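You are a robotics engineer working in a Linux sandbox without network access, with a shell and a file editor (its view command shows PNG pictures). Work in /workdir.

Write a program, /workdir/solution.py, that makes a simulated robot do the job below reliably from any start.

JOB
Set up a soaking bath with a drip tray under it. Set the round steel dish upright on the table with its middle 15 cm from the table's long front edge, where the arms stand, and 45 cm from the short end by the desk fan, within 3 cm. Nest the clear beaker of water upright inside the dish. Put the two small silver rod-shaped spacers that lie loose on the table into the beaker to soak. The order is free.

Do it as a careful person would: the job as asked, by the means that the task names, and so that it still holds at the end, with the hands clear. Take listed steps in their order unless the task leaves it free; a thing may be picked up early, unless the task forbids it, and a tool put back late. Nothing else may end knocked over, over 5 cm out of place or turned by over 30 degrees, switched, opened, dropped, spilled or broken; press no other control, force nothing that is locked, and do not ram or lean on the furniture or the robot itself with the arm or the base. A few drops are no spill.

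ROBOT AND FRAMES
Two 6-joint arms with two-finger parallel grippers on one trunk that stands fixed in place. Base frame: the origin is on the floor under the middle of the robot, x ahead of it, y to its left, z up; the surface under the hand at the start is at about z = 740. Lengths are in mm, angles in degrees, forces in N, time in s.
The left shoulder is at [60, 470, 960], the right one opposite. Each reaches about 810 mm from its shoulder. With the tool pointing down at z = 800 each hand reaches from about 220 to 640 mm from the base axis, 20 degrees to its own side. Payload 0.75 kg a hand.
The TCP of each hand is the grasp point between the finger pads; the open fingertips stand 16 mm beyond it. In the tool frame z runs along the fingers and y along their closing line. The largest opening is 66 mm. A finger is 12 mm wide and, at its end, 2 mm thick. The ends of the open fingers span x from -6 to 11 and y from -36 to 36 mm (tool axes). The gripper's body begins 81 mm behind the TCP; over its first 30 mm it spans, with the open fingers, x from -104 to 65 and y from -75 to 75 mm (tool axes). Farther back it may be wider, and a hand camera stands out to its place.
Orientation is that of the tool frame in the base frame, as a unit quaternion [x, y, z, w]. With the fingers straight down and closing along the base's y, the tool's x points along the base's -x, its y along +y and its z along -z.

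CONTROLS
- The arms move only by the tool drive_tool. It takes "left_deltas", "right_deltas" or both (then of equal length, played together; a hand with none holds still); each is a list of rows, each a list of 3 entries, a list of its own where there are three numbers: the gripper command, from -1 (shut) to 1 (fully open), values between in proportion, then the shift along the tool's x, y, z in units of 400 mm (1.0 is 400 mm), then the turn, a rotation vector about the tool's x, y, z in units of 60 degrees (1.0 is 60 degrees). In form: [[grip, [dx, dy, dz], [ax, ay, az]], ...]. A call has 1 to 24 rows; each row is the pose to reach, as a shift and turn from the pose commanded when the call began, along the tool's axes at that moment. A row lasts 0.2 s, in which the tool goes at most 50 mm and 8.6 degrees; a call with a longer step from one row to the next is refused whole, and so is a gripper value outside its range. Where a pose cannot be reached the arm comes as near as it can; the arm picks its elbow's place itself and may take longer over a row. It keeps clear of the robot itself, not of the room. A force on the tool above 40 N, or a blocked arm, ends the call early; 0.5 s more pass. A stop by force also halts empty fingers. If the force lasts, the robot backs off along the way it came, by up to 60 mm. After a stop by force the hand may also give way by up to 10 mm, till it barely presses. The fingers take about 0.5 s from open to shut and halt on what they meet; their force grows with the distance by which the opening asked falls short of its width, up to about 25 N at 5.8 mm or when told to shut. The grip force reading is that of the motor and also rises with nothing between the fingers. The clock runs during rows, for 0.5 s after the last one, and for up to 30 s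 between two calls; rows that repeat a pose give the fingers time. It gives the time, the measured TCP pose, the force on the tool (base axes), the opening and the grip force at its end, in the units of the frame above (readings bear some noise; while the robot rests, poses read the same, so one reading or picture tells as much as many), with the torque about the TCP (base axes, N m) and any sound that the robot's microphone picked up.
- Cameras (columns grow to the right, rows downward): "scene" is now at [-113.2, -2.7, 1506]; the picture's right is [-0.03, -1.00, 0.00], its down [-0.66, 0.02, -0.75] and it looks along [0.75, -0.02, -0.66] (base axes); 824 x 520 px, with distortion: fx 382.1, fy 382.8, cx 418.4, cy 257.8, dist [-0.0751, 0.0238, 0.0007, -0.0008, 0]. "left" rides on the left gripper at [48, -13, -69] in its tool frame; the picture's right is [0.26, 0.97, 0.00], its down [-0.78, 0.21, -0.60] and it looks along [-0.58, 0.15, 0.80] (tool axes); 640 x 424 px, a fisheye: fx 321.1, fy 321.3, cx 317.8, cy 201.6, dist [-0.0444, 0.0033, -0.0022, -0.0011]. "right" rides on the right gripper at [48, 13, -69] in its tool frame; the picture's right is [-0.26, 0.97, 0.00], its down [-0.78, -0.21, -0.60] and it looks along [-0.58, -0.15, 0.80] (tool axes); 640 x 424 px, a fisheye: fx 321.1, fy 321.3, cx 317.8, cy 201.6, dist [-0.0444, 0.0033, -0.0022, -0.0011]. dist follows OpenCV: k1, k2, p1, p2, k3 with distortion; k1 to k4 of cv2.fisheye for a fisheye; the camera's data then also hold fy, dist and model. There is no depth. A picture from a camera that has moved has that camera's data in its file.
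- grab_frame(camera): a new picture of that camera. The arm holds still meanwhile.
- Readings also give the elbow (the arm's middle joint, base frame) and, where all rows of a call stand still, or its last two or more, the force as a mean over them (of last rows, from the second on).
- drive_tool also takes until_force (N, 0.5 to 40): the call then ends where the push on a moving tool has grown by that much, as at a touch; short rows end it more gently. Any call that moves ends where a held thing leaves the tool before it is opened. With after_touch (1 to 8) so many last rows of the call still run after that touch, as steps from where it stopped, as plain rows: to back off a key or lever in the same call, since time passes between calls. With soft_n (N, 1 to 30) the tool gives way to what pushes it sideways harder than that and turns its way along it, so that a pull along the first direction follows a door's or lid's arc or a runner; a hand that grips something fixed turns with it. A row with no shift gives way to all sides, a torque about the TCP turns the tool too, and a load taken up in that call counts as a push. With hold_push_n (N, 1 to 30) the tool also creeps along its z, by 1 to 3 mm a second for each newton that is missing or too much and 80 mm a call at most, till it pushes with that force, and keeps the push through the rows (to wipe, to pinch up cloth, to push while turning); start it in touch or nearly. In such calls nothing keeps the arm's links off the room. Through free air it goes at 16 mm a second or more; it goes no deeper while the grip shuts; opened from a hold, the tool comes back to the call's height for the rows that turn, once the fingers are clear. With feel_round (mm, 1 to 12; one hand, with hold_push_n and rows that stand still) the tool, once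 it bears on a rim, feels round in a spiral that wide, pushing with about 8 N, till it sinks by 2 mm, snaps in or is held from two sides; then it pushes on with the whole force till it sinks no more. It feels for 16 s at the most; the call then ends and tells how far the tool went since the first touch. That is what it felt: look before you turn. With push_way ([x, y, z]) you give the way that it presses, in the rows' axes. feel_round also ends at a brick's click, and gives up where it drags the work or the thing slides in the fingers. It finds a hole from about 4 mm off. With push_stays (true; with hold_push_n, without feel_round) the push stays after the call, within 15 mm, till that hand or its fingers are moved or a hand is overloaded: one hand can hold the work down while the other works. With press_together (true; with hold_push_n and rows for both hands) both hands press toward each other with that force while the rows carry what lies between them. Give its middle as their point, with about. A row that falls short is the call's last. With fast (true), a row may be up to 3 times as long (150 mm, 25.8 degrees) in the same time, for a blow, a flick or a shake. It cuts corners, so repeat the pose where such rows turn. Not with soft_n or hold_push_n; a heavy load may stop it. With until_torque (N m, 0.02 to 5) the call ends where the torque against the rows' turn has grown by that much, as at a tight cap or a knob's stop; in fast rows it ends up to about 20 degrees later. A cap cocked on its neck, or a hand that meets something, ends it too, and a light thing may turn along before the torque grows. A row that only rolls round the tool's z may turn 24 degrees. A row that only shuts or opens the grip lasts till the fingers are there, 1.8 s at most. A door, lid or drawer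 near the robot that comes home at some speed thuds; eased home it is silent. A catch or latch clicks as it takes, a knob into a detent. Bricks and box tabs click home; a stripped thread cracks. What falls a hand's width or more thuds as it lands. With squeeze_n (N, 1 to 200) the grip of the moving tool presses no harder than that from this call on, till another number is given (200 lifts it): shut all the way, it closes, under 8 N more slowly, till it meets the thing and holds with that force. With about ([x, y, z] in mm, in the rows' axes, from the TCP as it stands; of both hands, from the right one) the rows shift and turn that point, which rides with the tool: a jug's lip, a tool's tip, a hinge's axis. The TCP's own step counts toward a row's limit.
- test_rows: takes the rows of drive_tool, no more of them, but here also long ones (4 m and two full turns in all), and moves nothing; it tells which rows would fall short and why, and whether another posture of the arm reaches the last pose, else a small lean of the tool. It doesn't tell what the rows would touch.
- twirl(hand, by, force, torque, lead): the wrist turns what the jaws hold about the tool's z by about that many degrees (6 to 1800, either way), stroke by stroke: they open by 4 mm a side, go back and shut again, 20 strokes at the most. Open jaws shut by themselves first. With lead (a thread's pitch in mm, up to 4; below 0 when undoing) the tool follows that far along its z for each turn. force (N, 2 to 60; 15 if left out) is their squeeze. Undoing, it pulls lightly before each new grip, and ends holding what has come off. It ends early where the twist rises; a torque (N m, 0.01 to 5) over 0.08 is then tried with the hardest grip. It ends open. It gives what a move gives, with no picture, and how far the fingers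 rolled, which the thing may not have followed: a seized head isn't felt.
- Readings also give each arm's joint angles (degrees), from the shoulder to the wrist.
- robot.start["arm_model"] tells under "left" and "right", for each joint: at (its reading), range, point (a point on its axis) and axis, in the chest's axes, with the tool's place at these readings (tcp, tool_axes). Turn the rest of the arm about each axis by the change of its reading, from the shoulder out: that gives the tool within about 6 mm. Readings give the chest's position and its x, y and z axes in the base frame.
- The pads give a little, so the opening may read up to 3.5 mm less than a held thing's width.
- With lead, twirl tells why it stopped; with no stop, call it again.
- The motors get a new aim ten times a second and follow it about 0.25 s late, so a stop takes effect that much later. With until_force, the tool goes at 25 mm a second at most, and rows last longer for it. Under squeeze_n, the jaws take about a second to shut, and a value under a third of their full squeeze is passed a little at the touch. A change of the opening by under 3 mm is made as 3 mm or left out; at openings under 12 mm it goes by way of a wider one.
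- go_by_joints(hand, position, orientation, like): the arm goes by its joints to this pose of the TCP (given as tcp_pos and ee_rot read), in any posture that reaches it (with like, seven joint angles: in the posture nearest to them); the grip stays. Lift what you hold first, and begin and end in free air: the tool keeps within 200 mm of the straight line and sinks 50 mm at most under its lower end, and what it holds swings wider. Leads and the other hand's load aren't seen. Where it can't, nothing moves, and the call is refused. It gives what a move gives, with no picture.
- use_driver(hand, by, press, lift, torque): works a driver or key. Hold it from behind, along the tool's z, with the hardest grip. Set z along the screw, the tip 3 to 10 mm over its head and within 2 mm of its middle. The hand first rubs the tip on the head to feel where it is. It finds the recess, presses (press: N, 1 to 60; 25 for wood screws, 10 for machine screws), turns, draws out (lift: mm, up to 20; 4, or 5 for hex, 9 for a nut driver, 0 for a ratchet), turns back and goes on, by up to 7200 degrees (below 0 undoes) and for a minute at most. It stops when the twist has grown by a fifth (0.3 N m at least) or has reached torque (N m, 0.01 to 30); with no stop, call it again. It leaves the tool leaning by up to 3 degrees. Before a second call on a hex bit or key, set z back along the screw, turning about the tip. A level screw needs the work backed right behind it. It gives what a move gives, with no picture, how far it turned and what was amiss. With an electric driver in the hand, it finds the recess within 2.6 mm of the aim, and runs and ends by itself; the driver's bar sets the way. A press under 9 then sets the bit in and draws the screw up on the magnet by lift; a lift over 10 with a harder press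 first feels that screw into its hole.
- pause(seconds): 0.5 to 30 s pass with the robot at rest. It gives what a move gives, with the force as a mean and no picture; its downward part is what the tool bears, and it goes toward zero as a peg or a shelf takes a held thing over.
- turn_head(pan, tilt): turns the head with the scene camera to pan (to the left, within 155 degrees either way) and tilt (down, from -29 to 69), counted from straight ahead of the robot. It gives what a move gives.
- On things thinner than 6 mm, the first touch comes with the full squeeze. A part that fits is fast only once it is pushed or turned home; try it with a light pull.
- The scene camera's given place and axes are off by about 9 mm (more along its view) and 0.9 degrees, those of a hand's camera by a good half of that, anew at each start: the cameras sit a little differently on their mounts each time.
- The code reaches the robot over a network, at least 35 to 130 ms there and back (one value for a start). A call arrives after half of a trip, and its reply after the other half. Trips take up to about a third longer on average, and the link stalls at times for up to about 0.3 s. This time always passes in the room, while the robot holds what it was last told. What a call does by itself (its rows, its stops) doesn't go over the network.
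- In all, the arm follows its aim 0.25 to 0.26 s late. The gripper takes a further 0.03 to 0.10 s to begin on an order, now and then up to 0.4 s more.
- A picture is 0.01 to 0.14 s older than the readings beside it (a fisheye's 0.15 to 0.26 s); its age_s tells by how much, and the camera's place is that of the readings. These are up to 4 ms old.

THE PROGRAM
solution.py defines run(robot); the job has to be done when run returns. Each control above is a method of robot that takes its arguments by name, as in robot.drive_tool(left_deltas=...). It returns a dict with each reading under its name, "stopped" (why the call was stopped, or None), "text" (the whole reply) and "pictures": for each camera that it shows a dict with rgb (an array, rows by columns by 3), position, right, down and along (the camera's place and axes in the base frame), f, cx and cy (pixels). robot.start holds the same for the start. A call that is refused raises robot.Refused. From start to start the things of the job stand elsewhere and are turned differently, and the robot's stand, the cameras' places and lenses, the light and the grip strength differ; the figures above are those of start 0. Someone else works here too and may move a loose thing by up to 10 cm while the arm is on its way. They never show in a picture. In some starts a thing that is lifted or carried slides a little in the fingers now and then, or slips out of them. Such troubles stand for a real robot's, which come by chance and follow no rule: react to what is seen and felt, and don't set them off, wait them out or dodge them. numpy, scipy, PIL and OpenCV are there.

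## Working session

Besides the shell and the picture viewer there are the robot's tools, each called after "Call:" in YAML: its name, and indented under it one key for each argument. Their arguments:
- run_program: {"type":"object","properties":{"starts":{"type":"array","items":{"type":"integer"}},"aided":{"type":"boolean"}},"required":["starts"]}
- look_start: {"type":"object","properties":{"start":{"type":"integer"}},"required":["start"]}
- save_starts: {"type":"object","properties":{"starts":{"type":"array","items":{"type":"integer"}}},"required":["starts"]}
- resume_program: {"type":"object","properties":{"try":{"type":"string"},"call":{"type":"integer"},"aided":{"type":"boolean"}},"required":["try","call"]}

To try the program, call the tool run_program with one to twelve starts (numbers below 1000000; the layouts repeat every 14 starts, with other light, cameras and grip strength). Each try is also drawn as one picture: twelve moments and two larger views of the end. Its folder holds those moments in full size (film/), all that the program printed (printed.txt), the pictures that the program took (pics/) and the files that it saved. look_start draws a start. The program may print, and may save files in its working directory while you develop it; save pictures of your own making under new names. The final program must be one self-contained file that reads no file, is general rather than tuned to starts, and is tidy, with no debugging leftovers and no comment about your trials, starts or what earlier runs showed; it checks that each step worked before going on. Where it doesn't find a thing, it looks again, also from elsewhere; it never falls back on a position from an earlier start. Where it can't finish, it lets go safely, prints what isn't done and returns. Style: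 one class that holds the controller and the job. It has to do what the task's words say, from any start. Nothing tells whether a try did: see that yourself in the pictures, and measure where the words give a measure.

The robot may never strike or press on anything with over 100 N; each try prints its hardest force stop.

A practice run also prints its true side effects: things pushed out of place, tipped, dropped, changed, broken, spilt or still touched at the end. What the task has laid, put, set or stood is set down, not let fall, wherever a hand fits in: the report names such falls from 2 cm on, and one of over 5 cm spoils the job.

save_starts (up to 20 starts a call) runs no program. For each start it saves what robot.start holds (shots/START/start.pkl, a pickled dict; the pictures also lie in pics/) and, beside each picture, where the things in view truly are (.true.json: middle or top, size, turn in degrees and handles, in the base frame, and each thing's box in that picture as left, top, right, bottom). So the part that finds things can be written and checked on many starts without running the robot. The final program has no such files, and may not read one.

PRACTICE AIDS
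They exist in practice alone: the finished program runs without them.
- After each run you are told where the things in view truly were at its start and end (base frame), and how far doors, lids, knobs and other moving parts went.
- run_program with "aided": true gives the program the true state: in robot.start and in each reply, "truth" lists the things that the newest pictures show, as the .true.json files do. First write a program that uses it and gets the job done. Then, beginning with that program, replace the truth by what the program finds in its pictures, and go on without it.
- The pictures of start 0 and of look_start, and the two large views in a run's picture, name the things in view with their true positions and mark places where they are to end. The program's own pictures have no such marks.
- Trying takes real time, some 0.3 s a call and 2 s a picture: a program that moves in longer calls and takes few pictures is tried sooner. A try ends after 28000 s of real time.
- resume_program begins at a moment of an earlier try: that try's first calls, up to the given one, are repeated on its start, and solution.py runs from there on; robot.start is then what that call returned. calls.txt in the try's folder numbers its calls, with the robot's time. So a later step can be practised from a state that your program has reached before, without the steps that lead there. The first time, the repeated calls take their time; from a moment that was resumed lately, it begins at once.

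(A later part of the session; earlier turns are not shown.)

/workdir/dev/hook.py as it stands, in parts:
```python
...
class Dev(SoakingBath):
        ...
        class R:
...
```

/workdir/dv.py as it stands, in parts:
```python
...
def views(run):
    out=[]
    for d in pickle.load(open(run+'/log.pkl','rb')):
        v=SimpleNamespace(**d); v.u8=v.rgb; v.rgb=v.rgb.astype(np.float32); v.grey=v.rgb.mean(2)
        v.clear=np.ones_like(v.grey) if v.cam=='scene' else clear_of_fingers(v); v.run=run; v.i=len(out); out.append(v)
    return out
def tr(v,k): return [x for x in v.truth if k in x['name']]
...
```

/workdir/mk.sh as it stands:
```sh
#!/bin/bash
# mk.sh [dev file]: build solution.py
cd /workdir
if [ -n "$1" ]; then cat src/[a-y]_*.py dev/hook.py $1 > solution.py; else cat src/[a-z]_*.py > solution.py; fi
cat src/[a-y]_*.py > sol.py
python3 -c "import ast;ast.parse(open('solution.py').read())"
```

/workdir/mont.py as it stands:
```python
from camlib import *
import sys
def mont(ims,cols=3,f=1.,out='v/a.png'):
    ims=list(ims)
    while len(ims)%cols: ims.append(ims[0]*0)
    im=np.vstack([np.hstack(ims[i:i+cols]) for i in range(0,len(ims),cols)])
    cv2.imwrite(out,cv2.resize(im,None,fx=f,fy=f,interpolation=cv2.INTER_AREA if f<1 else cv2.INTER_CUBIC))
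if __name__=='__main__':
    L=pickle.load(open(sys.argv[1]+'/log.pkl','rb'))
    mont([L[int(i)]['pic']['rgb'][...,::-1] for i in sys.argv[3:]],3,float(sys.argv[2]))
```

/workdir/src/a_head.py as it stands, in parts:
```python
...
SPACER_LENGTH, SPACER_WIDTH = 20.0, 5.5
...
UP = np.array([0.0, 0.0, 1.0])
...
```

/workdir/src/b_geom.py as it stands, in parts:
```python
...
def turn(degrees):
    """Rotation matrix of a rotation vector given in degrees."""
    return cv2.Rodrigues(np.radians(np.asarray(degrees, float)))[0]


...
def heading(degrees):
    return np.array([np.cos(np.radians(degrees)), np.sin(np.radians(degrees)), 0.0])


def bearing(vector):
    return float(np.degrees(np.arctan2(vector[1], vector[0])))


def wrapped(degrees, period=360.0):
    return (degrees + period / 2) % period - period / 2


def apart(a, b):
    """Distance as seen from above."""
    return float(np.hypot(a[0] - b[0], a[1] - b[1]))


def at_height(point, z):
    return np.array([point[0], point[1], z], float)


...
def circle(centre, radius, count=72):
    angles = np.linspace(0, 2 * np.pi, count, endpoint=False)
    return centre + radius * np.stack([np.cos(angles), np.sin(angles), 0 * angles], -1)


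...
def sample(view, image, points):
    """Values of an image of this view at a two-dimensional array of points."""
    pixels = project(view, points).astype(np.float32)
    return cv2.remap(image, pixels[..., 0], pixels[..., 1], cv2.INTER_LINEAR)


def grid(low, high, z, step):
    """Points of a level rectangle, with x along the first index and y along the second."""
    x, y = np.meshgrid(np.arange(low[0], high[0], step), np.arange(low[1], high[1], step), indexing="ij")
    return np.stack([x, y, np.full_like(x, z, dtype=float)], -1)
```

View /workdir/v/a.png

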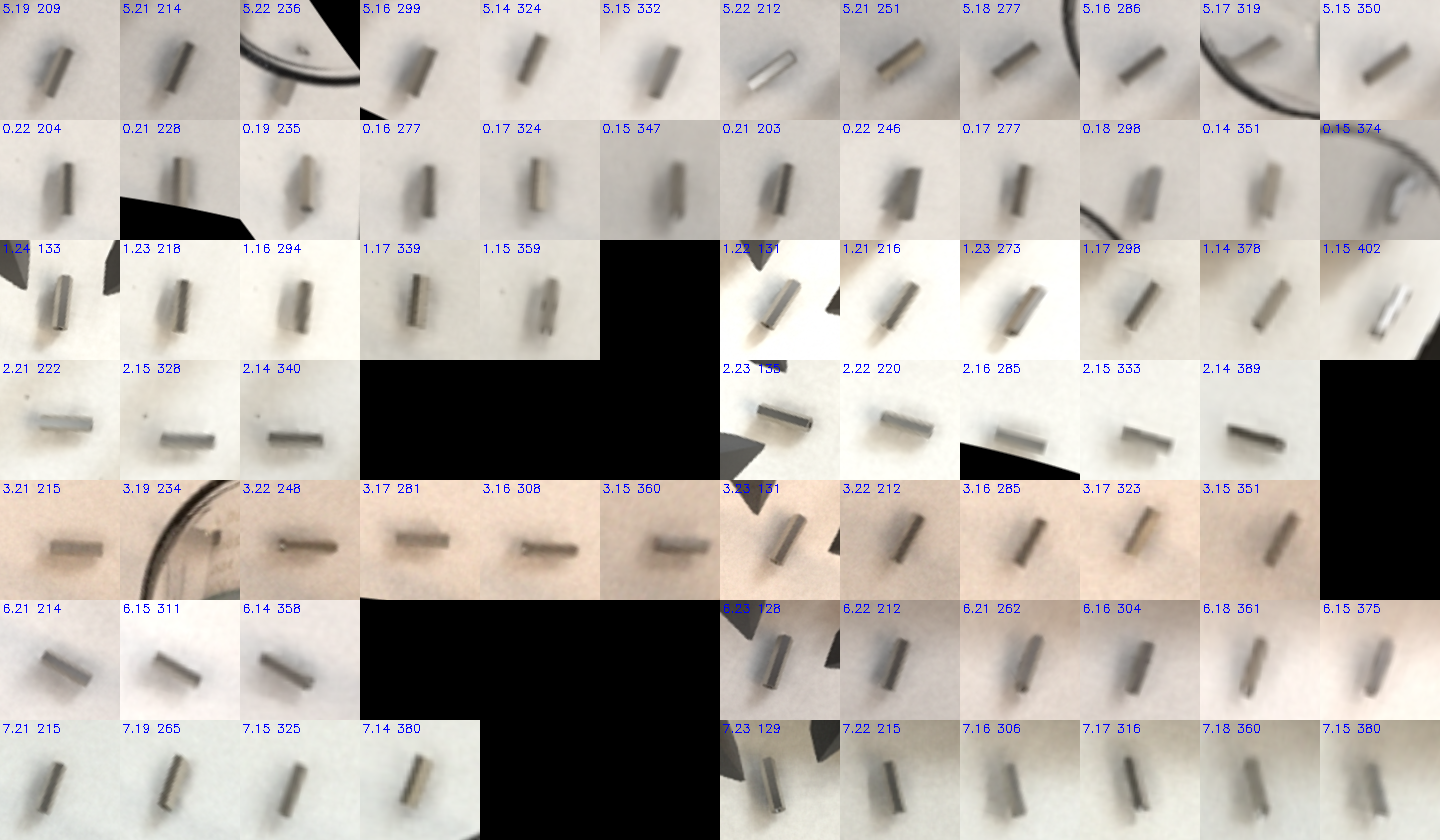

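```bash
cd /workdir && cat > src/d_see.py <<'E'
# ---------------------------------------------------------------- finding things in a picture

def shade(view, points):
    """Logarithm of the brightness at these points, and which of them the picture shows well."""
    away = points - view.pos
    steep = -away[..., 2] > 0.5 * np.linalg.norm(away, axis=-1)
    return np.log(sample(view, view.grey, points) + 12.0), (sample(view, view.clear, points) > 0.99) & steep


def rim_guesses(view, radius, z, low, high, count=4):
    """Middles, in a rectangle, of the level circles outside which the picture turns brighter."""
    step, half = radius / 28.0, 32
    points = grid(low - half * step, high + half * step, z, step)
    level, shown = shade(view, points)
    slope = ndimage.gaussian_filter(level, 0.9, (1, 0)) + 1j * ndimage.gaussian_filter(level, 0.9, (0, 1))
    slope *= ndimage.binary_erosion(shown, iterations=2) / (np.abs(slope) + 0.02)
    offsets = np.add.outer(np.arange(-half, half + 1), 1j * np.arange(-half, half + 1))
    scores = []
    for size in (26.8, 28.0, 29.2):
        band = np.exp(-(np.abs(offsets) - size) ** 2)
        band /= band.sum()
        agreement = signal.correlate(slope, band * offsets / size, "valid", "fft").real
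        scores.append(agreement / np.maximum(signal.correlate(shown, band, "valid", "fft"), 0.7))
    score = np.max(scores, 0)
    peaks = np.argwhere((score == ndimage.maximum_filter(score, 9)) & (score > 0.15))
    return [points[i + half, j + half] for i, j in sorted(peaks, key=lambda p: -score[tuple(p)])[:count]]


def fit_rim(view, guess, radius):
    """The outer edge of a level rim near a guess; its apparent size tells its height."""
    outward, offsets = circle(np.zeros(3), 1.0, 120), np.arange(-7.0, 7.1, 0.25)
    basis, centre, size = np.c_[outward[:, :2], np.ones(120)], np.array(guess, float), radius
    for reach in (4.5, 2.5, 5.5):
        level, shown = shade(view, centre + (size + offsets)[:, None, None] * outward)
        rise = 4 * ndimage.gaussian_filter(level, (2.5, 0.6), (1, 0), mode=("nearest", "wrap"))
        rise *= np.exp(-0.5 * (offsets / 6.0) ** 2)[:, None] * (np.abs(offsets) <= reach)[:, None]
        edge, shown = offsets[rise.argmax(0)], shown[np.abs(offsets) <= 2.5].all(0)
        weights, fit = shown * np.clip(rise.max(0) / 0.03 - 0.3, 0.0, 1.0), np.zeros(3)
        for scale in (2.0, 1.0, 0.6, 0.5) if reach < 5 else (0.5, 0.5):
            trust = basis.T * weights / (1 + ((edge - basis @ fit) / scale) ** 2) ** 2
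            fit = np.linalg.solve(trust @ basis + 0.02 * np.eye(3), trust @ edge)
        centre, size, edge = centre + [fit[0], fit[1], 0.0], size + fit[2], edge - basis @ fit
    on_rim = (weights > 0.5) & (np.abs(edge) < radius / 100 + 0.6)
    inner = level[(offsets > -2.5) & (offsets < 0)].min(0)
    bulge = ndimage.gaussian_filter1d(ndimage.median_filter(edge * (weights > 0.5), 5, mode="wrap"), 1.5, mode="wrap")
    return SimpleNamespace(
        centre=view.pos + (centre - view.pos) * radius / size, flat=centre, shown=shown.mean(), support=on_rim.mean(),
        outside=np.median((level[offsets > 3].mean(0) - inner)[on_rim]) if on_rim.any() else 0.0,
        inside=np.median((level[offsets < -4].mean(0) - inner)[on_rim]) if on_rim.any() else 0.0,
        spout=bearing(outward[bulge.argmax()]) if bulge.max() > 1.3 else None)


E
./mk.sh dev/e5.py; cat > t7.py <<'E'
from dv import *
import time
for k,R,z in(('dish',73.5,782),('beaker',36,835)):
  good=[];bad=[];miss=0
  for r in sorted(glob.glob('runs/00[67]_*')):
    V=views(r)
    if len(V)<12: continue
    st=[x for v in V for x in tr(v,'strip')][0]['top']; f=st[0]-135; e=st[1]+590
    last=None
    for v in V[9:]:
        if tr(v,k): last=tr(v,k)[0]
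        c=at_height(last['centre'],z) if last else np.zeros(3)
        t=time.time(); G=rim_guesses(v,R,z,np.array([f+20,e-950]),np.array([f+330,e-20]))
        hit=False
        for g in G:
            m=fit_rim(v,g,R)
            if apart(m.flat,c)<20:
                if not hit and (v.tag==k or m.support<.4): print(k,r[-1],v.i,v.tag,'d%.0f'%apart(v.pos,c),m.centre-c,m.flat-c,'%.2f %.2f o%.2f i%.2f'%(m.shown,m.support,m.outside,m.inside),'' if k=='dish' or m.spout is None else round(wrapped(m.spout-last['yaw'])))
                hit=True; good.append((m.shown,m.support,m.outside,m.inside))
            else: bad.append((m.support,m.shown,m.outside,m.inside,m.centre[2]-z,m.flat[0]-f,m.flat[1]-e,int(r[-1]),v.i))
        if not hit and shade(v,circle(c,R)[None])[1].mean()>.5: print('MISS',k,r,v.i)
  np.set_printoptions(precision=2); print(np.array(sorted(bad)[-8:])); np.set_printoptions(precision=1)
E
python3 t7.py
```

```text
dish 5 9 edge d295 [-2.   1.   4.1] [ 0.3 -2.4  0. ] 0.60 0.39 o0.52 i-0.05 
dish 5 11 dish d71 [-0.5 -0.7 -4.4] [-1.8 -0.9  0. ] 0.86 0.49 o0.62 i-0.08 
dish 5 12 dish d120 [-4.2 -1.8 -2.8] [-6.1 -1.2  0. ] 0.49 0.31 o0.34 i-0.04 
dish 5 13 dish d110 [-8.5 -3.5 -1.8] [-9.9 -3.1  0. ] 0.48 0.24 o0.43 i-0.02 
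dish 5 15 survey d240 [ -8.7 -19.6  14.3] [-1.7 -8.7  0. ] 0.56 0.24 o0.31 i-0.03 
dish 5 16 survey d202 [ 1.5 -0.   5.7] [1.7 4.9 0. ] 0.34 0.28 o0.68 i-0.03 
dish 0 10 edge d239 [ -9.9 -15.9  12.8] [-3.9 -7.6  0. ] 0.69 0.28 o0.23 i-0.02 
dish 0 11 dish d62 [-2.6 -2.2 -0.4] [-2.7 -2.3  0. ] 0.78 0.44 o0.67 i-0.11 
dish 0 12 dish d116 [-0.6 10.1 -0.3] [-0.8 10.1  0. ] 0.53 0.14 o0.41 i-0.01 
dish 0 13 dish d107 [-0.4  4.8 -0.2] [-0.6  4.9  0. ] 0.47 0.42 o0.51 i0.19 
dish 1 9 edge d192 [-2.2 -9.2 -8.1] [-6.1 -5.8  0. ] 0.58 0.34 o0.38 i-0.02 
dish 1 11 dish d66 [-6.3 -5.9 -5.4] [-7.6 -6.1  0. ] 0.74 0.47 o0.31 i-0.05 
dish 1 12 dish d115 [-2.2 -5.2 -1.8] [-3.4 -4.8  0. ] 0.46 0.33 o0.36 i-0.01 
dish 1 13 dish d126 [  5.3 -14.7   0.5] [  5.7 -15.1   0. ] 0.28 0.03 o0.18 i-0.03 
dish 2 11 dish d66 [-2.1 -6.2 -2. ] [-2.7 -6.3  0. ] 0.77 0.49 o0.64 i-0.12 
dish 2 12 dish d114 [ 0.3 13.5 -0.7] [-0.2 13.6  0. ] 0.54 0.12 o0.22 i0.01 
dish 2 13 dish d106 [-0.1 12.4  0.7] [ 0.5 12.3  0. ] 0.52 0.10 o0.28 i-0.02 
dish 3 11 dish d63 [-1.2 -2.9  0.8] [-0.9 -2.8  0. ] 0.75 0.45 o0.74 i-0.13 
dish 3 12 dish d112 [0.5 5.7 0.7] [1.  5.6 0. ] 0.48 0.23 o0.46 i0.01 
dish 3 13 dish d130 [ -9.1 -10.9   0.2] [ -9.  -10.8   0. ] 0.46 0.18 o0.41 i-0.08 
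dish 6 11 dish d60 [-1.3 -6.2 -2. ] [-1.9 -6.3  0. ] 0.72 0.46 o0.70 i-0.12 
dish 6 12 dish d110 [-7.5  3.1  5.4] [-3.8  1.7  0. ] 0.43 0.17 o0.46 i-0.04 
dish 6 13 dish d97 [1.4 8.1 1.2] [2.4 7.9 0. ] 0.43 0.08 o0.46 i-0.03 
dish 7 11 dish d66 [-2.2  0.  -4.3] [-3.3 -0.1  0. ] 0.80 0.44 o0.69 i-0.09 
dish 7 12 dish d123 [-2.3 -3.7 -4.7] [-5.6 -2.6  0. ] 0.48 0.31 o0.38 i-0.03 
dish 7 13 dish d112 [-13.3  -7.2   0.3] [-13.1  -7.3   0. ] 0.43 0.18 o0.41 i-0.02 
[[   0.25    0.44    1.52    1.34   -2.89   77.08 -649.26    6.     19.  ]
 [   0.25    0.51    1.5     1.29   -0.63   92.67 -620.2     7.     19.  ]
 [   0.25    0.68    0.31    0.1   -10.7   189.17 -672.15    2.     14.  ]
 [   0.26    0.69    0.22    0.09    3.68   24.43 -782.8     6.     19.  ]
 [   0.26    0.85    0.24   -0.06   -0.51  291.24 -627.24    2.     22.  ]
 [   0.28    0.68    1.1    -0.13   -9.2   289.72 -674.56    2.     20.  ]
 [   0.28    0.93    0.27   -0.1    -0.57  294.89 -682.27    5.     18.  ]
 [   0.29    0.6     1.17    0.81    0.86   59.43 -670.89    7.     20.  ]]
beaker 5 18 beaker d50 [-3.8  0.  -1.4] [-4.2  0.   0. ] 1.00 0.85 o1.31 i1.13 180
beaker 5 19 beaker d58 [-4.5 -0.8  0.1] [-4.5 -0.8  0. ] 0.75 0.69 o1.34 i1.16 0
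beaker 5 22 spacer d37 [-6.3 -0.4  1.4] [-6.7 -0.8  0. ] 0.37 0.36 o1.61 i1.31 
beaker 0 18 beaker d49 [-3.2 -5.2 -3.8] [-4.2 -4.8  0. ] 1.00 0.91 o1.20 i1.07 179
beaker 0 19 beaker d54 [-1.5 -4.2 -1.9] [-2.4 -3.7  0. ] 0.73 0.65 o1.37 i1.23 179
beaker 0 22 spacer d78 [-5.9  1.6  7.4] [-8.5 -3.7  0. ] 0.38 0.34 o1.43 i1.29 
MISS beaker runs/007_start1 10
beaker 1 18 beaker d52 [-2.3 -0.3 -3.7] [-3.2 -0.1  0. ] 1.00 0.91 o1.39 i1.27 179
beaker 1 19 beaker d56 [-1.2 -0.9 -1.7] [-1.9 -0.5  0. ] 0.74 0.74 o1.54 i1.39 
beaker 2 10 edge d341 [-6.2 -4.2  5.4] [ -1.9 -10.8   0. ] 0.57 0.38 o0.64 i0.64 
beaker 2 18 beaker d51 [-5.4 -1.7 -2.9] [-6.1 -1.6  0. ] 1.00 0.91 o1.56 i1.44 179
beaker 2 19 beaker d61 [-3.5 -0.1 -1.5] [-4.1  0.3  0. ] 0.76 0.67 o1.56 i1.48 179
beaker 3 18 beaker d49 [-1.7 -1.3 -3.8] [-2.7 -1.   0. ] 1.00 0.91 o1.42 i1.23 180
beaker 3 19 beaker d51 [ 1.9 -1.4 -1.7] [ 1.3 -0.9  0. ] 0.68 0.67 o1.55 i1.30 
beaker 6 18 beaker d48 [-4.2  3.1 -0.9] [-4.4  3.1  0. ] 1.00 0.83 o1.56 i1.37 -178
beaker 6 19 beaker d50 [-1.2  5.4  0.4] [-1.   5.4  0. ] 0.57 0.42 o1.73 i1.66 77
beaker 7 18 beaker d54 [-0.9  3.3 -2.8] [-1.7  3.4  0. ] 1.00 0.83 o1.45 i1.25 169
beaker 7 19 beaker d57 [ 0.3  3.7 -1.6] [-0.4  3.9  0. ] 0.75 0.62 o1.60 i1.51 178
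[[   0.38    1.      0.37   -0.03    1.08  237.23 -662.38    1.     18.  ]
 [   0.39    0.74    0.49   -0.1    -4.74  265.82 -621.      1.     16.  ]
 [   0.4     1.      0.33   -0.06   -9.62  242.24 -641.68    0.     18.  ]
 [   0.4     1.      0.35    0.1    -1.22   18.85 -681.66    0.     20.  ]
 [   0.41    1.      0.36   -0.03    6.09  232.51 -620.24    7.     15.  ]
 [   0.41    1.      0.37    0.17   -1.66   19.61 -671.59    0.     20.  ]
 [   0.42    0.76    0.43   -0.09   -8.99  263.66 -616.47    7.     16.  ]
 [   0.42    1.      0.33    0.01    7.85  236.92 -629.21    3.     15.  ]]
```

```bash
cd /workdir && cat > t8.py <<'E'
from dv import *
ims=[]
for r in sorted(glob.glob('runs/00[67]_*')):
    V=views(r)
    if len(V)<12: continue
    v=V[11]; c=at_height(tr(v,'dish')[0]['centre'],782)
    g=rim_guesses(v,73.5,782,c[:2]-30,c[:2]+30)[0]; m=fit_rim(v,g,73.5)
    P=np.array([circle(m.centre,q,720) for q in 73.5+np.arange(-12,8,.125)])
    im=sample(v,v.u8,P)[...,::-1].copy(); im[96,::6]=(0,0,255); ims.append(cv2.copyMakeBorder(im,2,2,2,2,0))
v=views('runs/007_start2')[11]; ims.append(cv2.resize(v.u8[60:142,140:502,::-1],(724,164),interpolation=cv2.INTER_CUBIC))
mont(ims,2,1)
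E
python3 t8.py
```

```text
(no output)
```

View /workdir/v/a.png

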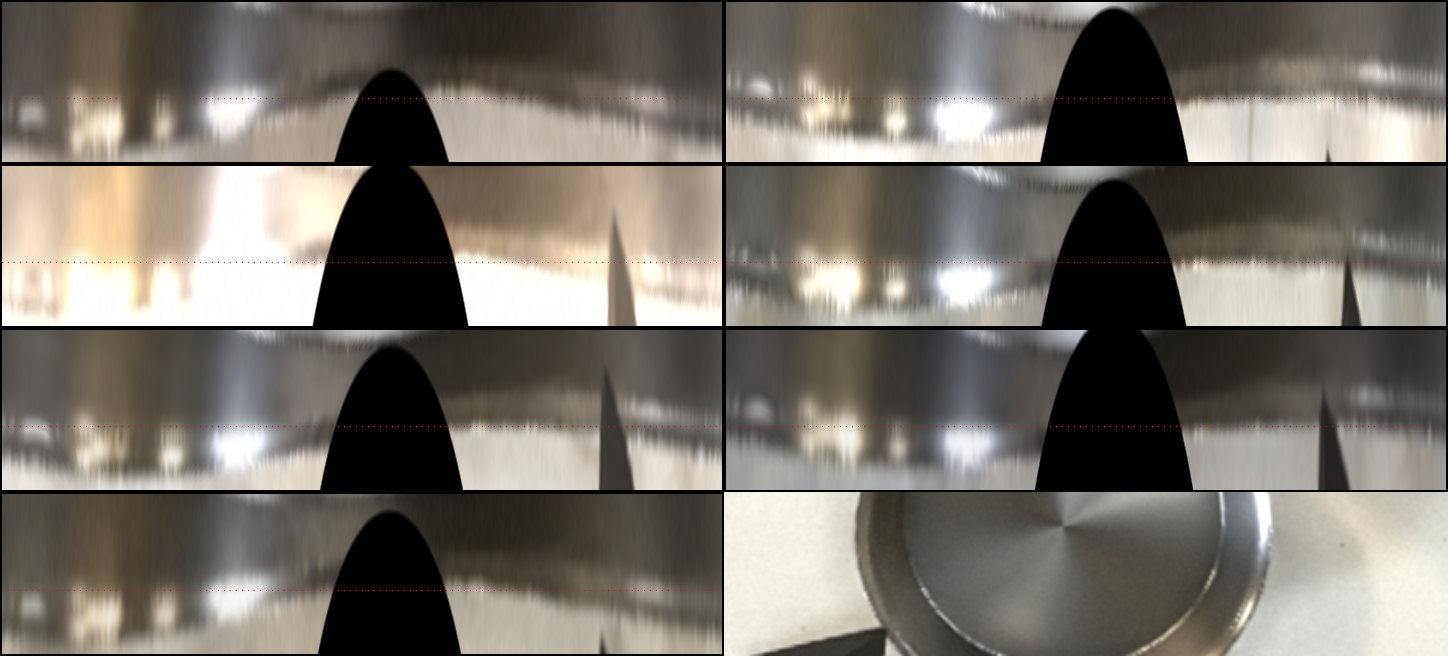

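```bash
cd /workdir && python3 - <<'E'
s=open('src/d_see.py').read()
i=s.index('def fit_rim')
s=s[:i]+'''def fit_rim(view, guess, radius):
    """The outer edge of a level rim near a guess; its apparent size tells its height."""
    outward, offsets = circle(np.zeros(3), 1.0, 120), np.arange(-16.0, 16.1, 0.25)
    basis, centre, size = np.c_[outward[:, :2], np.ones(120)], np.array(guess, float), radius
    steps = np.mgrid[-8:9, -8:9, -8:9].reshape(3, -1).T
    for stride, blur in ((0.8, 4.0), (0.3, 2.5), (0.1, 2.5)):
        level, shown = shade(view, centre + (size + offsets)[:, None, None] * outward)
        rise = 4 * ndimage.gaussian_filter(level, (blur, 0.6), (1, 0), mode=("nearest", "wrap"))
        rise = np.maximum(rise, 0.0) * ndimage.minimum_filter1d(shown, 13, 0)
        rows = np.round(64 + 4 * stride * steps @ basis.T).astype(int)
        best = stride * steps[np.sqrt(rise / (rise + 0.3))[rows, np.arange(120)].sum(1).argmax()]
        centre, size = centre + [best[0], best[1], 0.0], size + best[2]
    on_rim = rise[np.abs(offsets) < 1.0].max(0) > np.maximum(0.025, 0.7 * rise[np.abs(offsets) < 4.0].max(0))
    dark = level[(offsets > -2.5) & (offsets < 0)].min(0)
    outer = (offsets > -1.0) & (offsets < 6.0)
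    bulge = offsets[outer][rise[outer].argmax(0)] * (rise[outer].max(0) > 0.1)
    bulge = ndimage.gaussian_filter1d(ndimage.median_filter(bulge, 5, mode="wrap"), 1.5, mode="wrap")
    return SimpleNamespace(
        centre=view.pos + (centre - view.pos) * radius / size, flat=centre,
        shown=shown[np.abs(offsets) < 2.0].all(0).mean(), support=on_rim.mean(),
        outside=np.median(on_rim * (level[(offsets > 2) & (offsets < 6)].mean(0) - dark)),
        inside=np.median(on_rim * (level[(offsets < -4) & (offsets > -8)].mean(0) - dark)),
        spout=bearing(outward[bulge.argmax()]) if bulge.max() > 1.3 else None)


'''
s=s.replace("np.median(on_rim * (level[(offsets > 2) & (offsets < 6)].mean(0) - dark))","np.median((level[(offsets > 2) & (offsets < 6)].mean(0) - dark)[on_rim])").replace("np.median(on_rim * (level[(offsets < -4) & (offsets > -8)].mean(0) - dark))","np.median((level[(offsets < -4) & (offsets > -8)].mean(0) - dark)[on_rim])")
open('src/d_see.py','w').write(s)
E
./mk.sh dev/e5.py; sed -i 's/73.5/75/g' t7.py t8.py; sed -i 's/,36,835/,35.6,835/' t7.py; python3 t7.py 2>&1| grep -v " 1[23] dish"; python3 t8.py
```

```text
dish 5 11 dish d71 [  1.4  -0.1 -11.4] [-1.9 -0.8  0. ] 0.87 0.72 o0.51 i-0.06 
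dish 5 16 survey d202 [ 2.8  5.7 -1.3] [2.7 4.6 0. ] 0.34 0.31 o0.66 i-0.03 
dish 0 11 dish d62 [-3.5  0.7  2.5] [-2.8  0.8  0. ] 0.79 0.71 o0.64 i-0.05 
dish 1 11 dish d66 [ -0.5  -4.1 -17.2] [-5. -5.  0.] 0.78 0.57 o0.27 i-0.05 
dish 2 11 dish d66 [  1.   -3.2 -13.4] [-2.7 -3.9  0. ] 0.81 0.61 o0.42 i-0.07 
dish 3 11 dish d63 [-1.6 -0.4  2.6] [-0.9 -0.2  0. ] 0.74 0.65 o0.73 i-0.05 
dish 6 11 dish d60 [  0.7  -3.2 -14.7] [-3.2 -4.   0. ] 0.76 0.61 o0.48 i-0.07 
dish 7 9 edge d233 [-8.7 23.9 25.1] [ 5.5 11.2  0. ] 0.57 0.23 o1.00 i-0.02 
dish 7 11 dish d66 [  3.3   2.4 -16.5] [-1.4  1.9  0. ] 0.85 0.63 o0.46 i-0.06 
[[   0.33    0.72    0.3    -0.09  -13.41  291.77 -661.19    6.     16.  ]
 [   0.33    0.9     0.25   -0.08  -10.17  283.58 -677.14    0.     18.  ]
 [   0.34    1.      0.35   -0.04  -19.99  303.91 -306.16    2.     10.  ]
 [   0.35    0.58    1.4     0.97  -18.18   44.95 -690.66    6.     20.  ]
 [   0.37    0.85    0.17    0.02  -21.33  136.86 -298.21    2.     10.  ]
 [   0.38    0.71    0.33   -0.05  -13.33  292.41 -667.75    5.     16.  ]
 [   0.38    0.75    0.17   -0.01  -35.72  113.53 -354.6     1.     15.  ]
 [   0.39    0.94    0.24   -0.12   -5.55  295.59 -680.72    5.     18.  ]]
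beaker 5 18 beaker d50 [-4.6 -0.   1.9] [-4.1 -0.1  0. ] 1.00 0.89 o1.29 i1.13 180
beaker 5 19 beaker d58 [-5.3 -0.4  2.1] [-4.4 -1.   0. ] 0.75 0.73 o1.33 i1.15 -6
beaker 5 22 spacer d37 [-5.8 -0.1  3.4] [-6.7 -1.   0. ] 0.37 0.37 o1.61 i1.30 
beaker 0 18 beaker d49 [-3.9 -4.6 -0.5] [-4.  -4.6  0. ] 1.00 0.94 o1.16 i1.04 179
beaker 0 19 beaker d54 [-2.3 -3.5  0.3] [-2.2 -3.6  0. ] 0.73 0.68 o1.31 i1.19 179
beaker 0 22 spacer d78 [-5.8  6.1 12.9] [-10.4  -3.1   0. ] 0.37 0.37 o1.37 i1.22 
MISS beaker runs/007_start1 10
beaker 1 18 beaker d52 [-3.  -0.3 -0.5] [-3.2 -0.3  0. ] 1.00 0.93 o1.37 i1.27 179
beaker 1 19 beaker d56 [-1.8 -0.6 -0.3] [-1.9 -0.6  0. ] 0.74 0.74 o1.55 i1.41 
beaker 2 18 beaker d51 [-5.9 -1.5 -0.5] [-6.  -1.5  0. ] 1.00 0.93 o1.55 i1.45 179
beaker 2 19 beaker d61 [-4.3  0.7  0.7] [-4.   0.5  0. ] 0.77 0.71 o1.57 i1.50 179
beaker 3 18 beaker d49 [-2.2 -1.3 -1.5] [-2.6 -1.1  0. ] 1.00 0.93 o1.40 i1.22 180
beaker 3 19 beaker d51 [ 1.4 -0.9 -0.3] [ 1.3 -0.8  0. ] 0.69 0.68 o1.52 i1.31 
beaker 6 18 beaker d48 [-5.2  3.1  2.4] [-4.6  3.   0. ] 1.00 0.94 o1.55 i1.34 -178
beaker 6 19 beaker d50 [-2.3  5.7  2.3] [-1.4  5.5  0. ] 0.59 0.48 o1.74 i1.61 77
beaker 7 18 beaker d54 [-2.2  3.4  0. ] [-2.2  3.4  0. ] 1.00 0.88 o1.44 i1.25 172
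beaker 7 19 beaker d57 [-0.8  4.   0.3] [-0.7  4.   0. ] 0.75 0.67 o1.59 i1.46 172
[[   0.64    1.      0.29   -0.08  -17.35  101.57 -374.27    5.     15.  ]
 [   0.65    0.89    0.31   -0.11  -15.8   265.49 -612.76    6.     16.  ]
 [   0.65    1.      0.4     0.18   -0.6    19.   -671.96    0.     20.  ]
 [   0.65    1.      0.42   -0.01  -19.71  242.63 -658.83    2.     19.  ]
 [   0.66    1.      0.33   -0.07   10.06  234.47 -625.89    1.     15.  ]
 [   0.68    1.      0.3    -0.07  -16.46  270.07 -650.26    5.     18.  ]
 [   0.68    1.      0.37   -0.11  -32.53  131.63 -193.19    0.     11.  ]
 [   0.68    1.      0.25    0.07  -37.34   73.91  -70.3     7.     11.  ]]
```

View /workdir/v/a.png

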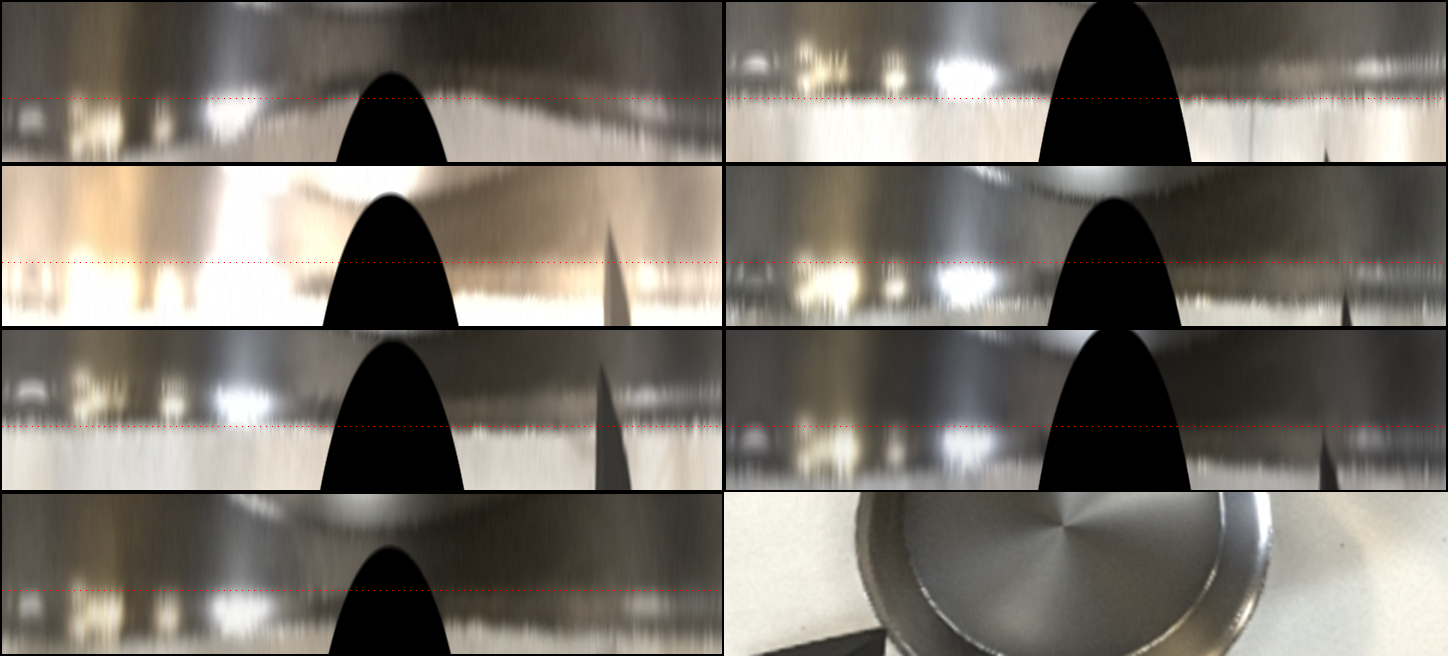

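```bash
cd /workdir && python3 - <<'E'
s=open('src/d_see.py').read()
i=s.index('def fit_rim')
s=s[:i]+'''def fit_rim(view, guess, radius):
    """The outer edge of a level rim near a guess; its apparent size tells its height."""
    outward, offsets = circle(np.zeros(3), 1.0, 120), np.arange(-26.0, 26.1, 0.25)
    basis, centre, size = np.c_[outward[:, :2], np.ones(120)], np.array(guess, float), radius
    steps = np.mgrid[-9:10, -9:10, -9:10].reshape(3, -1).T
    for stride, blur in ((min(1.0, radius / 50), 4.0), (0.3, 2.5), (0.1, 2.5)):
        level, shown = shade(view, centre + (size + offsets)[:, None, None] * outward)
        rise = 4 * ndimage.gaussian_filter(level, (blur, 0.6), (1, 0), mode=("nearest", "wrap"))
        rise *= ndimage.minimum_filter1d(shown, 13, 0)
        beyond = np.roll(ndimage.maximum_filter1d(np.abs(rise), 15, 0), -19, 0)
        merit = np.maximum(rise, 0.0) / (np.abs(rise) + 1.5 * beyond + 0.05)
        rows = np.round(len(offsets) // 2 + 4 * stride * steps @ basis.T).astype(int)
        best = stride * steps[merit[rows, np.arange(120)].sum(1).argmax()]
        centre, size = centre + [best[0], best[1], 0.0], size + best[2]
    on_rim = merit[np.abs(offsets) < 0.6].max(0) > 0.3
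    dark = level[(offsets > -2.5) & (offsets < 0)].min(0)
    outer = (offsets > -1.0) & (offsets < 6.0)
    bulge = offsets[outer][rise[outer].argmax(0)] * (rise[outer].max(0) > 0.1)
    bulge = ndimage.gaussian_filter1d(ndimage.median_filter(bulge, 5, mode="wrap"), 1.5, mode="wrap")
    return SimpleNamespace(
        centre=view.pos + (centre - view.pos) * radius / size, flat=centre,
        shown=shown[np.abs(offsets) < 2.0].all(0).mean(), support=on_rim.mean(),
        outside=np.median((level[(offsets > 2) & (offsets < 6)].mean(0) - dark)[on_rim]),
        inside=np.median((level[(offsets < -4) & (offsets > -8)].mean(0) - dark)[on_rim]),
        spout=bearing(outward[bulge.argmax()]) if bulge.max() > 1.3 else None)


'''
open('src/d_see.py','w').write(s)
E
./mk.sh dev/e5.py; sed -i 's/(v.tag==k or m.support<.4)/(k=="dish" or v.tag in("over","survey"))/; s/for v in V\[9:\]/for v in V[9:21]/; s/bad.append((m.support/m.support>0 and bad.append((m.support/' t7.py; python3 -W ignore t7.py 2>&1| grep -v " 13 dish"
```

```text
dish 5 9 edge d295 [-0.6 -2.6  1.2] [ 0.1 -3.6  0. ] 0.60 0.42 o0.53 i-0.32 
dish 5 10 edge d170 [ 1.9  2.7 -0.4] [1.7 2.6 0. ] 0.89 0.79 o0.50 i-0.08 
dish 5 11 dish d71 [1.4 1.8 0.3] [1.5 1.8 0. ] 0.87 0.76 o0.62 i-0.16 
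dish 5 12 dish d120 [-0.2  1.6 -1.7] [-1.5  1.9  0. ] 0.52 0.38 o0.45 i0.13 
dish 5 15 survey d240 [  8.3  13.5 -18.7] [-0.9 -1.3  0. ] 0.57 0.38 o0.53 i0.02 
dish 5 16 survey d202 [2.  4.1 0.9] [2.  4.9 0. ] 0.34 0.34 o0.57 i-0.07 
dish 0 9 edge d183 [-3.5 -4.2  3.4] [-1.7 -5.5  0. ] 0.72 0.57 o0.77 i-0.06 
dish 0 10 edge d239 [  6.2  15.2 -21.4] [-3.9  0.7  0. ] 0.62 0.42 o0.63 i0.01 
dish 0 11 dish d62 [-3.3  0.9  2.3] [-2.7  1.   0. ] 0.79 0.72 o0.65 i-0.06 
dish 0 12 dish d116 [0.1 2.3 2.7] [2.3 2.  0. ] 0.49 0.45 o0.52 i0.37 
dish 1 9 edge d192 [  1.  -11.7 -13.2] [-5.5 -6.2  0. ] 0.58 0.42 o0.37 i-0.00 
dish 1 10 edge d231 [-1.8 -2.7 -3.2] [-3.3 -4.6  0. ] 0.74 0.59 o0.51 i-0.10 
dish 1 11 dish d66 [-3.7 -4.  -2.4] [-4.3 -4.2  0. ] 0.74 0.48 o0.19 i-0.16 
dish 1 12 dish d115 [-0.1 -5.5 -5. ] [-3.6 -4.6  0. ] 0.48 0.33 o0.37 i-0.01 
dish 1 15 survey d245 [ 5.3  3.5 -6.8] [ 2.8 -2.3  0. ] 0.48 0.44 o0.57 i0.05 
dish 2 9 edge d229 [ 1.6 -9.9 -4. ] [-0.6 -7.7  0. ] 0.53 0.38 o0.91 i0.01 
dish 2 10 edge d214 [-3.  -3.3  3.8] [-0.9 -1.4  0. ] 0.80 0.72 o0.56 i-0.05 
dish 2 11 dish d66 [-2.3 -3.   2. ] [-1.7 -2.9  0. ] 0.78 0.65 o0.60 i-0.06 
dish 2 12 dish d114 [-0.7 -1.8  2.8] [ 1.3 -2.6  0. ] 0.49 0.36 o0.58 i0.27 
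dish 3 9 edge d216 [ -1.8 -10.4  -2.4] [-3. -9.  0.] 0.53 0.40 o0.90 i-0.05 
dish 3 10 edge d198 [-0.4  0.6  4.6] [1.8 2.9 0. ] 0.79 0.75 o0.50 i-0.10 
dish 3 11 dish d63 [-1.7 -0.2  2.6] [-1.  0.  0.] 0.75 0.70 o0.72 i-0.06 
dish 3 12 dish d112 [1.  1.4 4. ] [4.  0.8 0. ] 0.46 0.43 o0.53 i0.28 
dish 6 9 edge d214 [ 1.9 -8.9 -6.6] [-1.3 -5.   0. ] 0.53 0.39 o0.75 i-0.19 
dish 6 10 edge d187 [-2.5 -4.2  1.1] [-2.  -3.6  0. ] 0.82 0.78 o0.56 i-0.13 
dish 6 11 dish d60 [-2.4 -3.5  0.6] [-2.3 -3.4  0. ] 0.72 0.62 o0.67 i-0.07 
dish 6 12 dish d110 [-0.6 -3.9  3.2] [ 1.7 -4.8  0. ] 0.41 0.30 o0.48 i0.29 
dish 7 9 edge d233 [-9.9 27.  32.1] [ 8.5 10.7  0. ] 0.60 0.22 o0.94 i-0.11 
dish 7 10 edge d209 [-0.4  2.9 -0.8] [-0.8  2.6  0. ] 0.73 0.68 o0.56 i-0.11 
dish 7 11 dish d66 [-0.2  2.7 -0.3] [-0.3  2.7  0. ] 0.81 0.70 o0.59 i-0.13 
dish 7 12 dish d123 [ 1.  -1.2 -2. ] [-0.4 -0.8  0. ] 0.49 0.38 o0.34 i0.18 
[[   0.33    0.68    0.91   -0.14  -12.12  289.74 -674.76    2.     20.  ]
 [   0.33    0.72    0.34   -0.14    8.69  277.98 -675.49    0.     15.  ]
 [   0.33    0.98    0.63   -0.07   13.06  303.25 -119.16    6.      9.  ]
 [   0.35    0.58    1.39    0.88  -27.45   46.85 -687.56    6.     20.  ]
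 [   0.35    1.      0.72   -0.39   19.25  333.64 -114.09    7.      9.  ]
 [   0.36    0.73    0.37   -0.21    0.33  289.21 -668.95    1.     16.  ]
 [   0.37    0.65    0.26   -0.11  -29.77  281.36 -677.2     3.     20.  ]
 [   0.37    0.93    0.24   -0.12    0.3   296.59 -682.72    5.     18.  ]]
beaker 5 15 survey d212 [-17.5   0.7  13.6] [-5.4 -6.6  0. ] 0.56 0.50 o0.59 i0.52 
beaker 5 16 survey d126 [-7.1 -0.8  4.2] [-5.7 -3.3  0. ] 0.73 0.74 o0.76 i0.85 
beaker 5 17 survey d107 [-3.6  0.2  3.5] [-2.4  1.9  0. ] 0.69 0.69 o0.81 i0.89 
beaker 5 20 over d50 [-5.8 -0.2  1.9] [-5.6 -0.9  0. ] 0.61 0.54 o1.51 i1.28 -57
beaker 0 14 survey d165 [-3.7 -7.1  3.9] [-1.5 -4.8  0. ] 0.42 0.42 o0.69 i0.65 
beaker 0 15 survey d137 [-5.6 -6.9  1.7] [-4.6 -7.6  0. ] 0.80 0.77 o0.59 i0.59 179
beaker 0 16 survey d73 [-5.7 -4.1  1. ] [-5.8 -4.6  0. ] 0.65 0.59 o1.03 i0.97 179
beaker 0 20 over d48 [-2.7 -2.8  0. ] [-2.7 -2.8  0. ] 0.62 0.57 o1.51 i1.26 179
MISS beaker runs/007_start1 10
beaker 1 14 survey d104 [-1.5 -0.8  0.1] [-1.4 -0.7  0. ] 0.80 0.76 o1.22 i1.15 179
beaker 1 15 survey d155 [-5.2  2.2  5.3] [-3.1 -1.2  0. ] 0.62 0.60 o0.90 i0.94 173
beaker 1 16 survey d133 [-4.6  1.5  2.8] [-5.2 -0.4  0. ] 0.63 0.57 o1.01 i1.02 179
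beaker 1 20 over d50 [-2.7  0.2 -1. ] [-2.8  0.6  0. ] 0.62 0.62 o1.52 i1.31 
beaker 2 14 survey d172 [-7.2 -2.  -1.8] [-8.5 -2.3  0. ] 0.64 0.64 o0.82 i0.84 
beaker 2 16 survey d155 [-8.1 -2.8  2.7] [-7.6 -5.   0. ] 1.00 0.93 o1.11 i1.16 179
beaker 2 17 survey d62 [-6.8 -0.7  1.7] [-6.5 -0.3  0. ] 0.75 0.68 o1.49 i1.40 179
beaker 2 20 over d56 [-4.7  0.7  0.7] [-4.6  0.4  0. ] 0.63 0.58 o1.62 i1.55 179
beaker 3 14 survey d97 [-1.  -1.3  0.1] [-1.  -1.3  0. ] 0.79 0.73 o0.96 i0.92 180
beaker 3 15 survey d177 [-5.7  0.3  6.3] [-3.  -4.5  0. ] 0.53 0.49 o0.86 i0.91 171
beaker 3 16 survey d156 [-5.   2.7  3.6] [-5.7 -0.3  0. ] 0.67 0.60 o1.01 i1.04 180
beaker 3 20 over d48 [ 0.5 -0.9 -1. ] [ 0.4 -0.5  0. ] 0.56 0.56 o1.55 i1.31 
beaker 6 14 survey d79 [-8.2  0.6 11.7] [-7.5  5.3  0. ] 0.48 0.48 o1.45 i1.29 
beaker 6 15 survey d115 [-5.   1.8  2.4] [-4.8  0.5  0. ] 1.00 0.81 o1.04 i1.12 179
beaker 6 20 over d47 [-1.8  6.   1.6] [-1.5  5.5  0. ] 0.62 0.53 o1.61 i1.36 95
beaker 7 14 survey d113 [-0.   2.3  0.6] [0.1 2.7 0. ] 0.72 0.72 o0.99 i0.98 
beaker 7 15 survey d97 [-4.2  4.2  1.2] [-4.   3.7  0. ] 1.00 0.93 o1.22 i1.11 145
beaker 7 20 over d53 [-1.6  4.3  0.7] [-1.4  4.1  0. ] 0.65 0.52 o1.71 i1.47 121
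[[   0.57    1.      0.51    0.19   -0.6    19.19 -671.76    0.     20.  ]
 [   0.58    1.      0.32   -0.09  -11.61  102.9  -373.17    5.     15.  ]
 [   0.59    0.89    0.31   -0.12  -14.27  265.6  -612.57    6.     16.  ]
 [   0.59    0.99    0.32    0.04    6.55   16.04 -680.1     0.     20.  ]
 [   0.59    1.      0.33   -0.11  -44.55  257.11 -538.26    6.     16.  ]
 [   0.64    1.      0.39   -0.07  -23.18  254.4  -647.25    2.     20.  ]
 [   0.68    1.      0.36   -0.11  -15.51  241.44 -658.03    2.     19.  ]
 [   0.84    0.93    0.42    0.1   -85.43  104.06 -576.44    0.     10.  ]]
```

```bash
cd /workdir && python3 - <<'E'
s=open('src/d_see.py').read()
i=s.index('    on_rim = merit')
s=s[:i]+'''
    def band(inner, outer):
        return level[(offsets >= inner) & (offsets <= outer)]

    on_rim = merit[np.abs(offsets) < 0.6].max(0) > 0.3
    shown = shown[np.abs(offsets) < 4.0].all(0)
    line = np.minimum(band(-8, -4).mean(0), band(2, 6).mean(0)) - band(-2.5, 0).min(0)
    bulge = ndimage.uniform_filter1d(shown * (band(-1.5, 0).mean(0) - band(1, 4).min(0)), 3, mode="wrap")
    return SimpleNamespace(
        centre=view.pos + (centre - view.pos) * radius / size, level=centre,
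        shown=shown.mean(), support=(on_rim & shown).mean(), lined=(on_rim & shown & (line > 0.25)).mean(),
        spout=bearing(outward[bulge.argmax()]) if bulge.max() > 0.25 else None)


def fit_rod(view, guess):
    """Middle and yaw of the spacer-sized rectangle with the sharpest outline near a guess."""
    step, fits = 0.25, []
    flat = grid((-20, -20), (20.1, 20.1), 0.0, step)
    length, width = round(SPACER_LENGTH / step), round(SPACER_WIDTH / step)

    def outline(yaw):
        points = guess + flat @ turn(UP * yaw).T
        level = shade(view, points)[0]
        ends = np.abs(ndimage.uniform_filter1d(ndimage.gaussian_filter1d(level, 3, 0, 1), width, 1))
        sides = np.abs(ndimage.uniform_filter1d(ndimage.gaussian_filter1d(level, 3, 1, 1), length, 0))
        score = sum(np.sqrt(np.roll(ends, sign * length // 2, 0)) + 2 * np.sqrt(np.roll(sides, sign * width // 2, 1))
                    for sign in (-1, 1))[58:103, 58:103]
        return score.max(), yaw, points[58:103, 58:103][np.unravel_index(score.argmax(), score.shape)]

    for yaw in range(-90, 90, 12):
        fits.append(outline(yaw))
    rough = max(fits, key=lambda fit: fit[0])[1]
    score, yaw, centre = max((outline(rough + more) for more in range(-8, 9, 2)), key=lambda fit: fit[0])
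    return SimpleNamespace(centre=centre, yaw=float(yaw), score=score, distance=np.linalg.norm(centre - view.pos))


def find_rods(view, low, high):
    """Small colourless rods that lie alone on the table in a rectangle."""
    points = grid(low - 30, high + 30, view.table_z + SPACER_WIDTH / 2, 1.0)
    colour, shown = sample(view, view.rgb, points), shade(view, points)[1]
    table = cv2.medianBlur(colour.astype(np.uint8), 41) + 1.0
    ratio = cv2.GaussianBlur(colour, (0, 0), 0.8) / table
    odd = np.abs(ratio - 1.0).max(2)
    labels, _ = ndimage.label(ndimage.binary_closing(odd > 0.16, iterations=2))
    rods = []
    for number, box in enumerate(ndimage.find_objects(labels), 1):
        spots = np.argwhere(labels[box] == number) + [box[0].start, box[1].start]
        middle = np.round(spots.mean(0)).astype(int)
        if not 30 < len(spots) < 330 or (middle < 30).any() or (middle >= np.array(odd.shape) - 30).any():
            continue
        around = tuple(slice(m - 14, m + 15) for m in middle)
        spread = np.sqrt(12 * np.linalg.eigvalsh(np.cov(spots.T)))
        tint = ratio[tuple(spots.T)].mean(0)
        if shown[around].mean() > 0.97 and 14 < spread[1] < 30 and spread[0] < 15 and np.ptp(tint) < 0.2 * tint.mean():
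            rod = fit_rod(view, points[tuple(middle)])
            rod.spread, rod.tint, rod.bg = spread, tint, table[tuple(middle)].mean() / np.percentile(view.grey, 85)
            rod.bare = (odd[around][labels[around] != number] < 0.16).mean()
            rods.append(rod)
    return rods


def find_edge(views, inside, outward, span):
    """The nearest straight line past which the table turns dark, as a point and its outward normal.

    It is sought from `inside` along the bearing `outward`, within `span` to either side.
    """
    across, along = np.arange(0.0, 400.0, 2.0), np.arange(-span, span + 1.0, 4.0)
    points = inside + across[:, None, None] * heading(outward) + along[:, None] * heading(outward + 90)
    falls, counts = 0.0, 0.0
    for view in views:
        level, shown = shade(view, points)
        shown = ndimage.minimum_filter1d(shown, 11, 0)
        falls = falls + shown * np.clip(-ndimage.gaussian_filter1d(level, 2, 0, 1) / 0.08, 0.0, 1.0)
        counts = counts + shown
    slopes = np.tan(np.radians(np.arange(-8, 8.1, 0.5)))
    rows = np.round(np.arange(len(across))[:, None, None] + slopes[:, None] * along / 2.0).astype(int)
    lines = np.clip(rows, 0, len(across) - 1), np.arange(len(along))
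    support = (falls / np.maximum(counts, 1))[lines].sum(2) / np.maximum((counts > 0)[lines].sum(2), 0.5 * len(along))
    strong = np.flatnonzero(support.max(1) > 0.55)
    if len(strong) == 0:
        return None
    near = support[strong[0]:strong[0] + 8]
    row, slope = np.array(ndimage.center_of_mass(np.maximum(near - 0.9 * near.max(), 0.0)))
    return inside + heading(outward) * 2.0 * (strong[0] + row), heading(outward + 8 - 0.5 * slope), near.max()


'''
open('src/d_see.py','w').write(s)
E
./mk.sh dev/e5.py; cat > t9.py <<'E'
from dv import *
import time
np.set_printoptions(precision=2)
E=[];n=0;T=0
for r in sorted(glob.glob('runs/00[67]_*')):
    V=views(r)
    if len(V)<12: continue
    st=[x for v in V for x in tr(v,'strip')][0]['top']; f=st[0]-135; e=st[1]+590
    a=find_edge(V[9:12],np.array([400,60,740.]),180,200); b=find_edge(V[9:12],np.array([f+120,220,740.]),90,80)
    print(r,'front',a and ('%.1f %.1f %.2f'%(a[0][0]-f,wrapped(bearing(a[1])-180),a[2])),'end',b and ('%.1f %.1f %.2f'%(b[0][1]-e,bearing(b[1])-90,b[2])),
      'spout',[m.spout and round(wrapped(m.spout-x['yaw']-180)) for v in V[14:21] for x in tr(v,'beaker') for m in[fit_rim(v,at_height(x['centre'],835),35.6)] if m.support>.45])
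    S={tuple(x['centre']):x['yaw'] for v in V[8:] for x in tr(v,'spacer')}
    for v in V[14:]:
        t=time.time(); R=find_rods(v,np.array([f+5,e-1000]),np.array([f+340,e-100])); T+=time.time()-t; n+=1
        for c,y in S.items():
            m=[q for q in R if apart(q.centre,c)<14]
            if m: q=m[0]; R.remove(q); E.append([*(q.centre-c)[:2],wrapped(q.yaw-y,180),q.score,q.distance,*q.spread,q.tint.mean(),np.ptp(q.tint),q.bg,q.bare,int(r[-1]),v.i])
            elif shade(v,grid(np.array(c)-16,np.array(c)+16,743,2))[1].all(): print('  miss',v.i,c)
        for q in R: print('  FALSE',v.i,(q.centre[:2]-[f,e]).round(),np.array([q.score,q.distance,*q.spread,q.tint.mean(),np.ptp(q.tint),q.bg,q.bare]))
E=np.array(E); print(len(E),T/n); print(np.percentile(E[:,:11],[0,5,50,95,100],0)); print(E[np.abs(E[:,2])>6])
E
python3 -W ignore t9.py
```

```text
runs/006_start5 front -0.3 0.2 1.00 end -6.3 -1.6 0.96 spout [None, None, None, -9, None, None]
  FALSE 14 [ 199. -674.] [  0.57 355.     4.46  24.92   0.83   0.05   0.67   0.97]Traceback (most recent call last):
  File "/workdir/t9.py", line 17, in <module>
    if m: q=m[0]; R.remove(q); E.append([*(q.centre-c)[:2],wrapped(q.yaw-y,180),q.score,q.distance,*q.spread,q.tint.mean(),np.ptp(q.tint),q.bg,q.bare,int(r[-1]),v.i])
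                  ~~~~~~~~^^^
ValueError: The truth value of an array with more than one element is ambiguous. Use a.any() or a.all()
```

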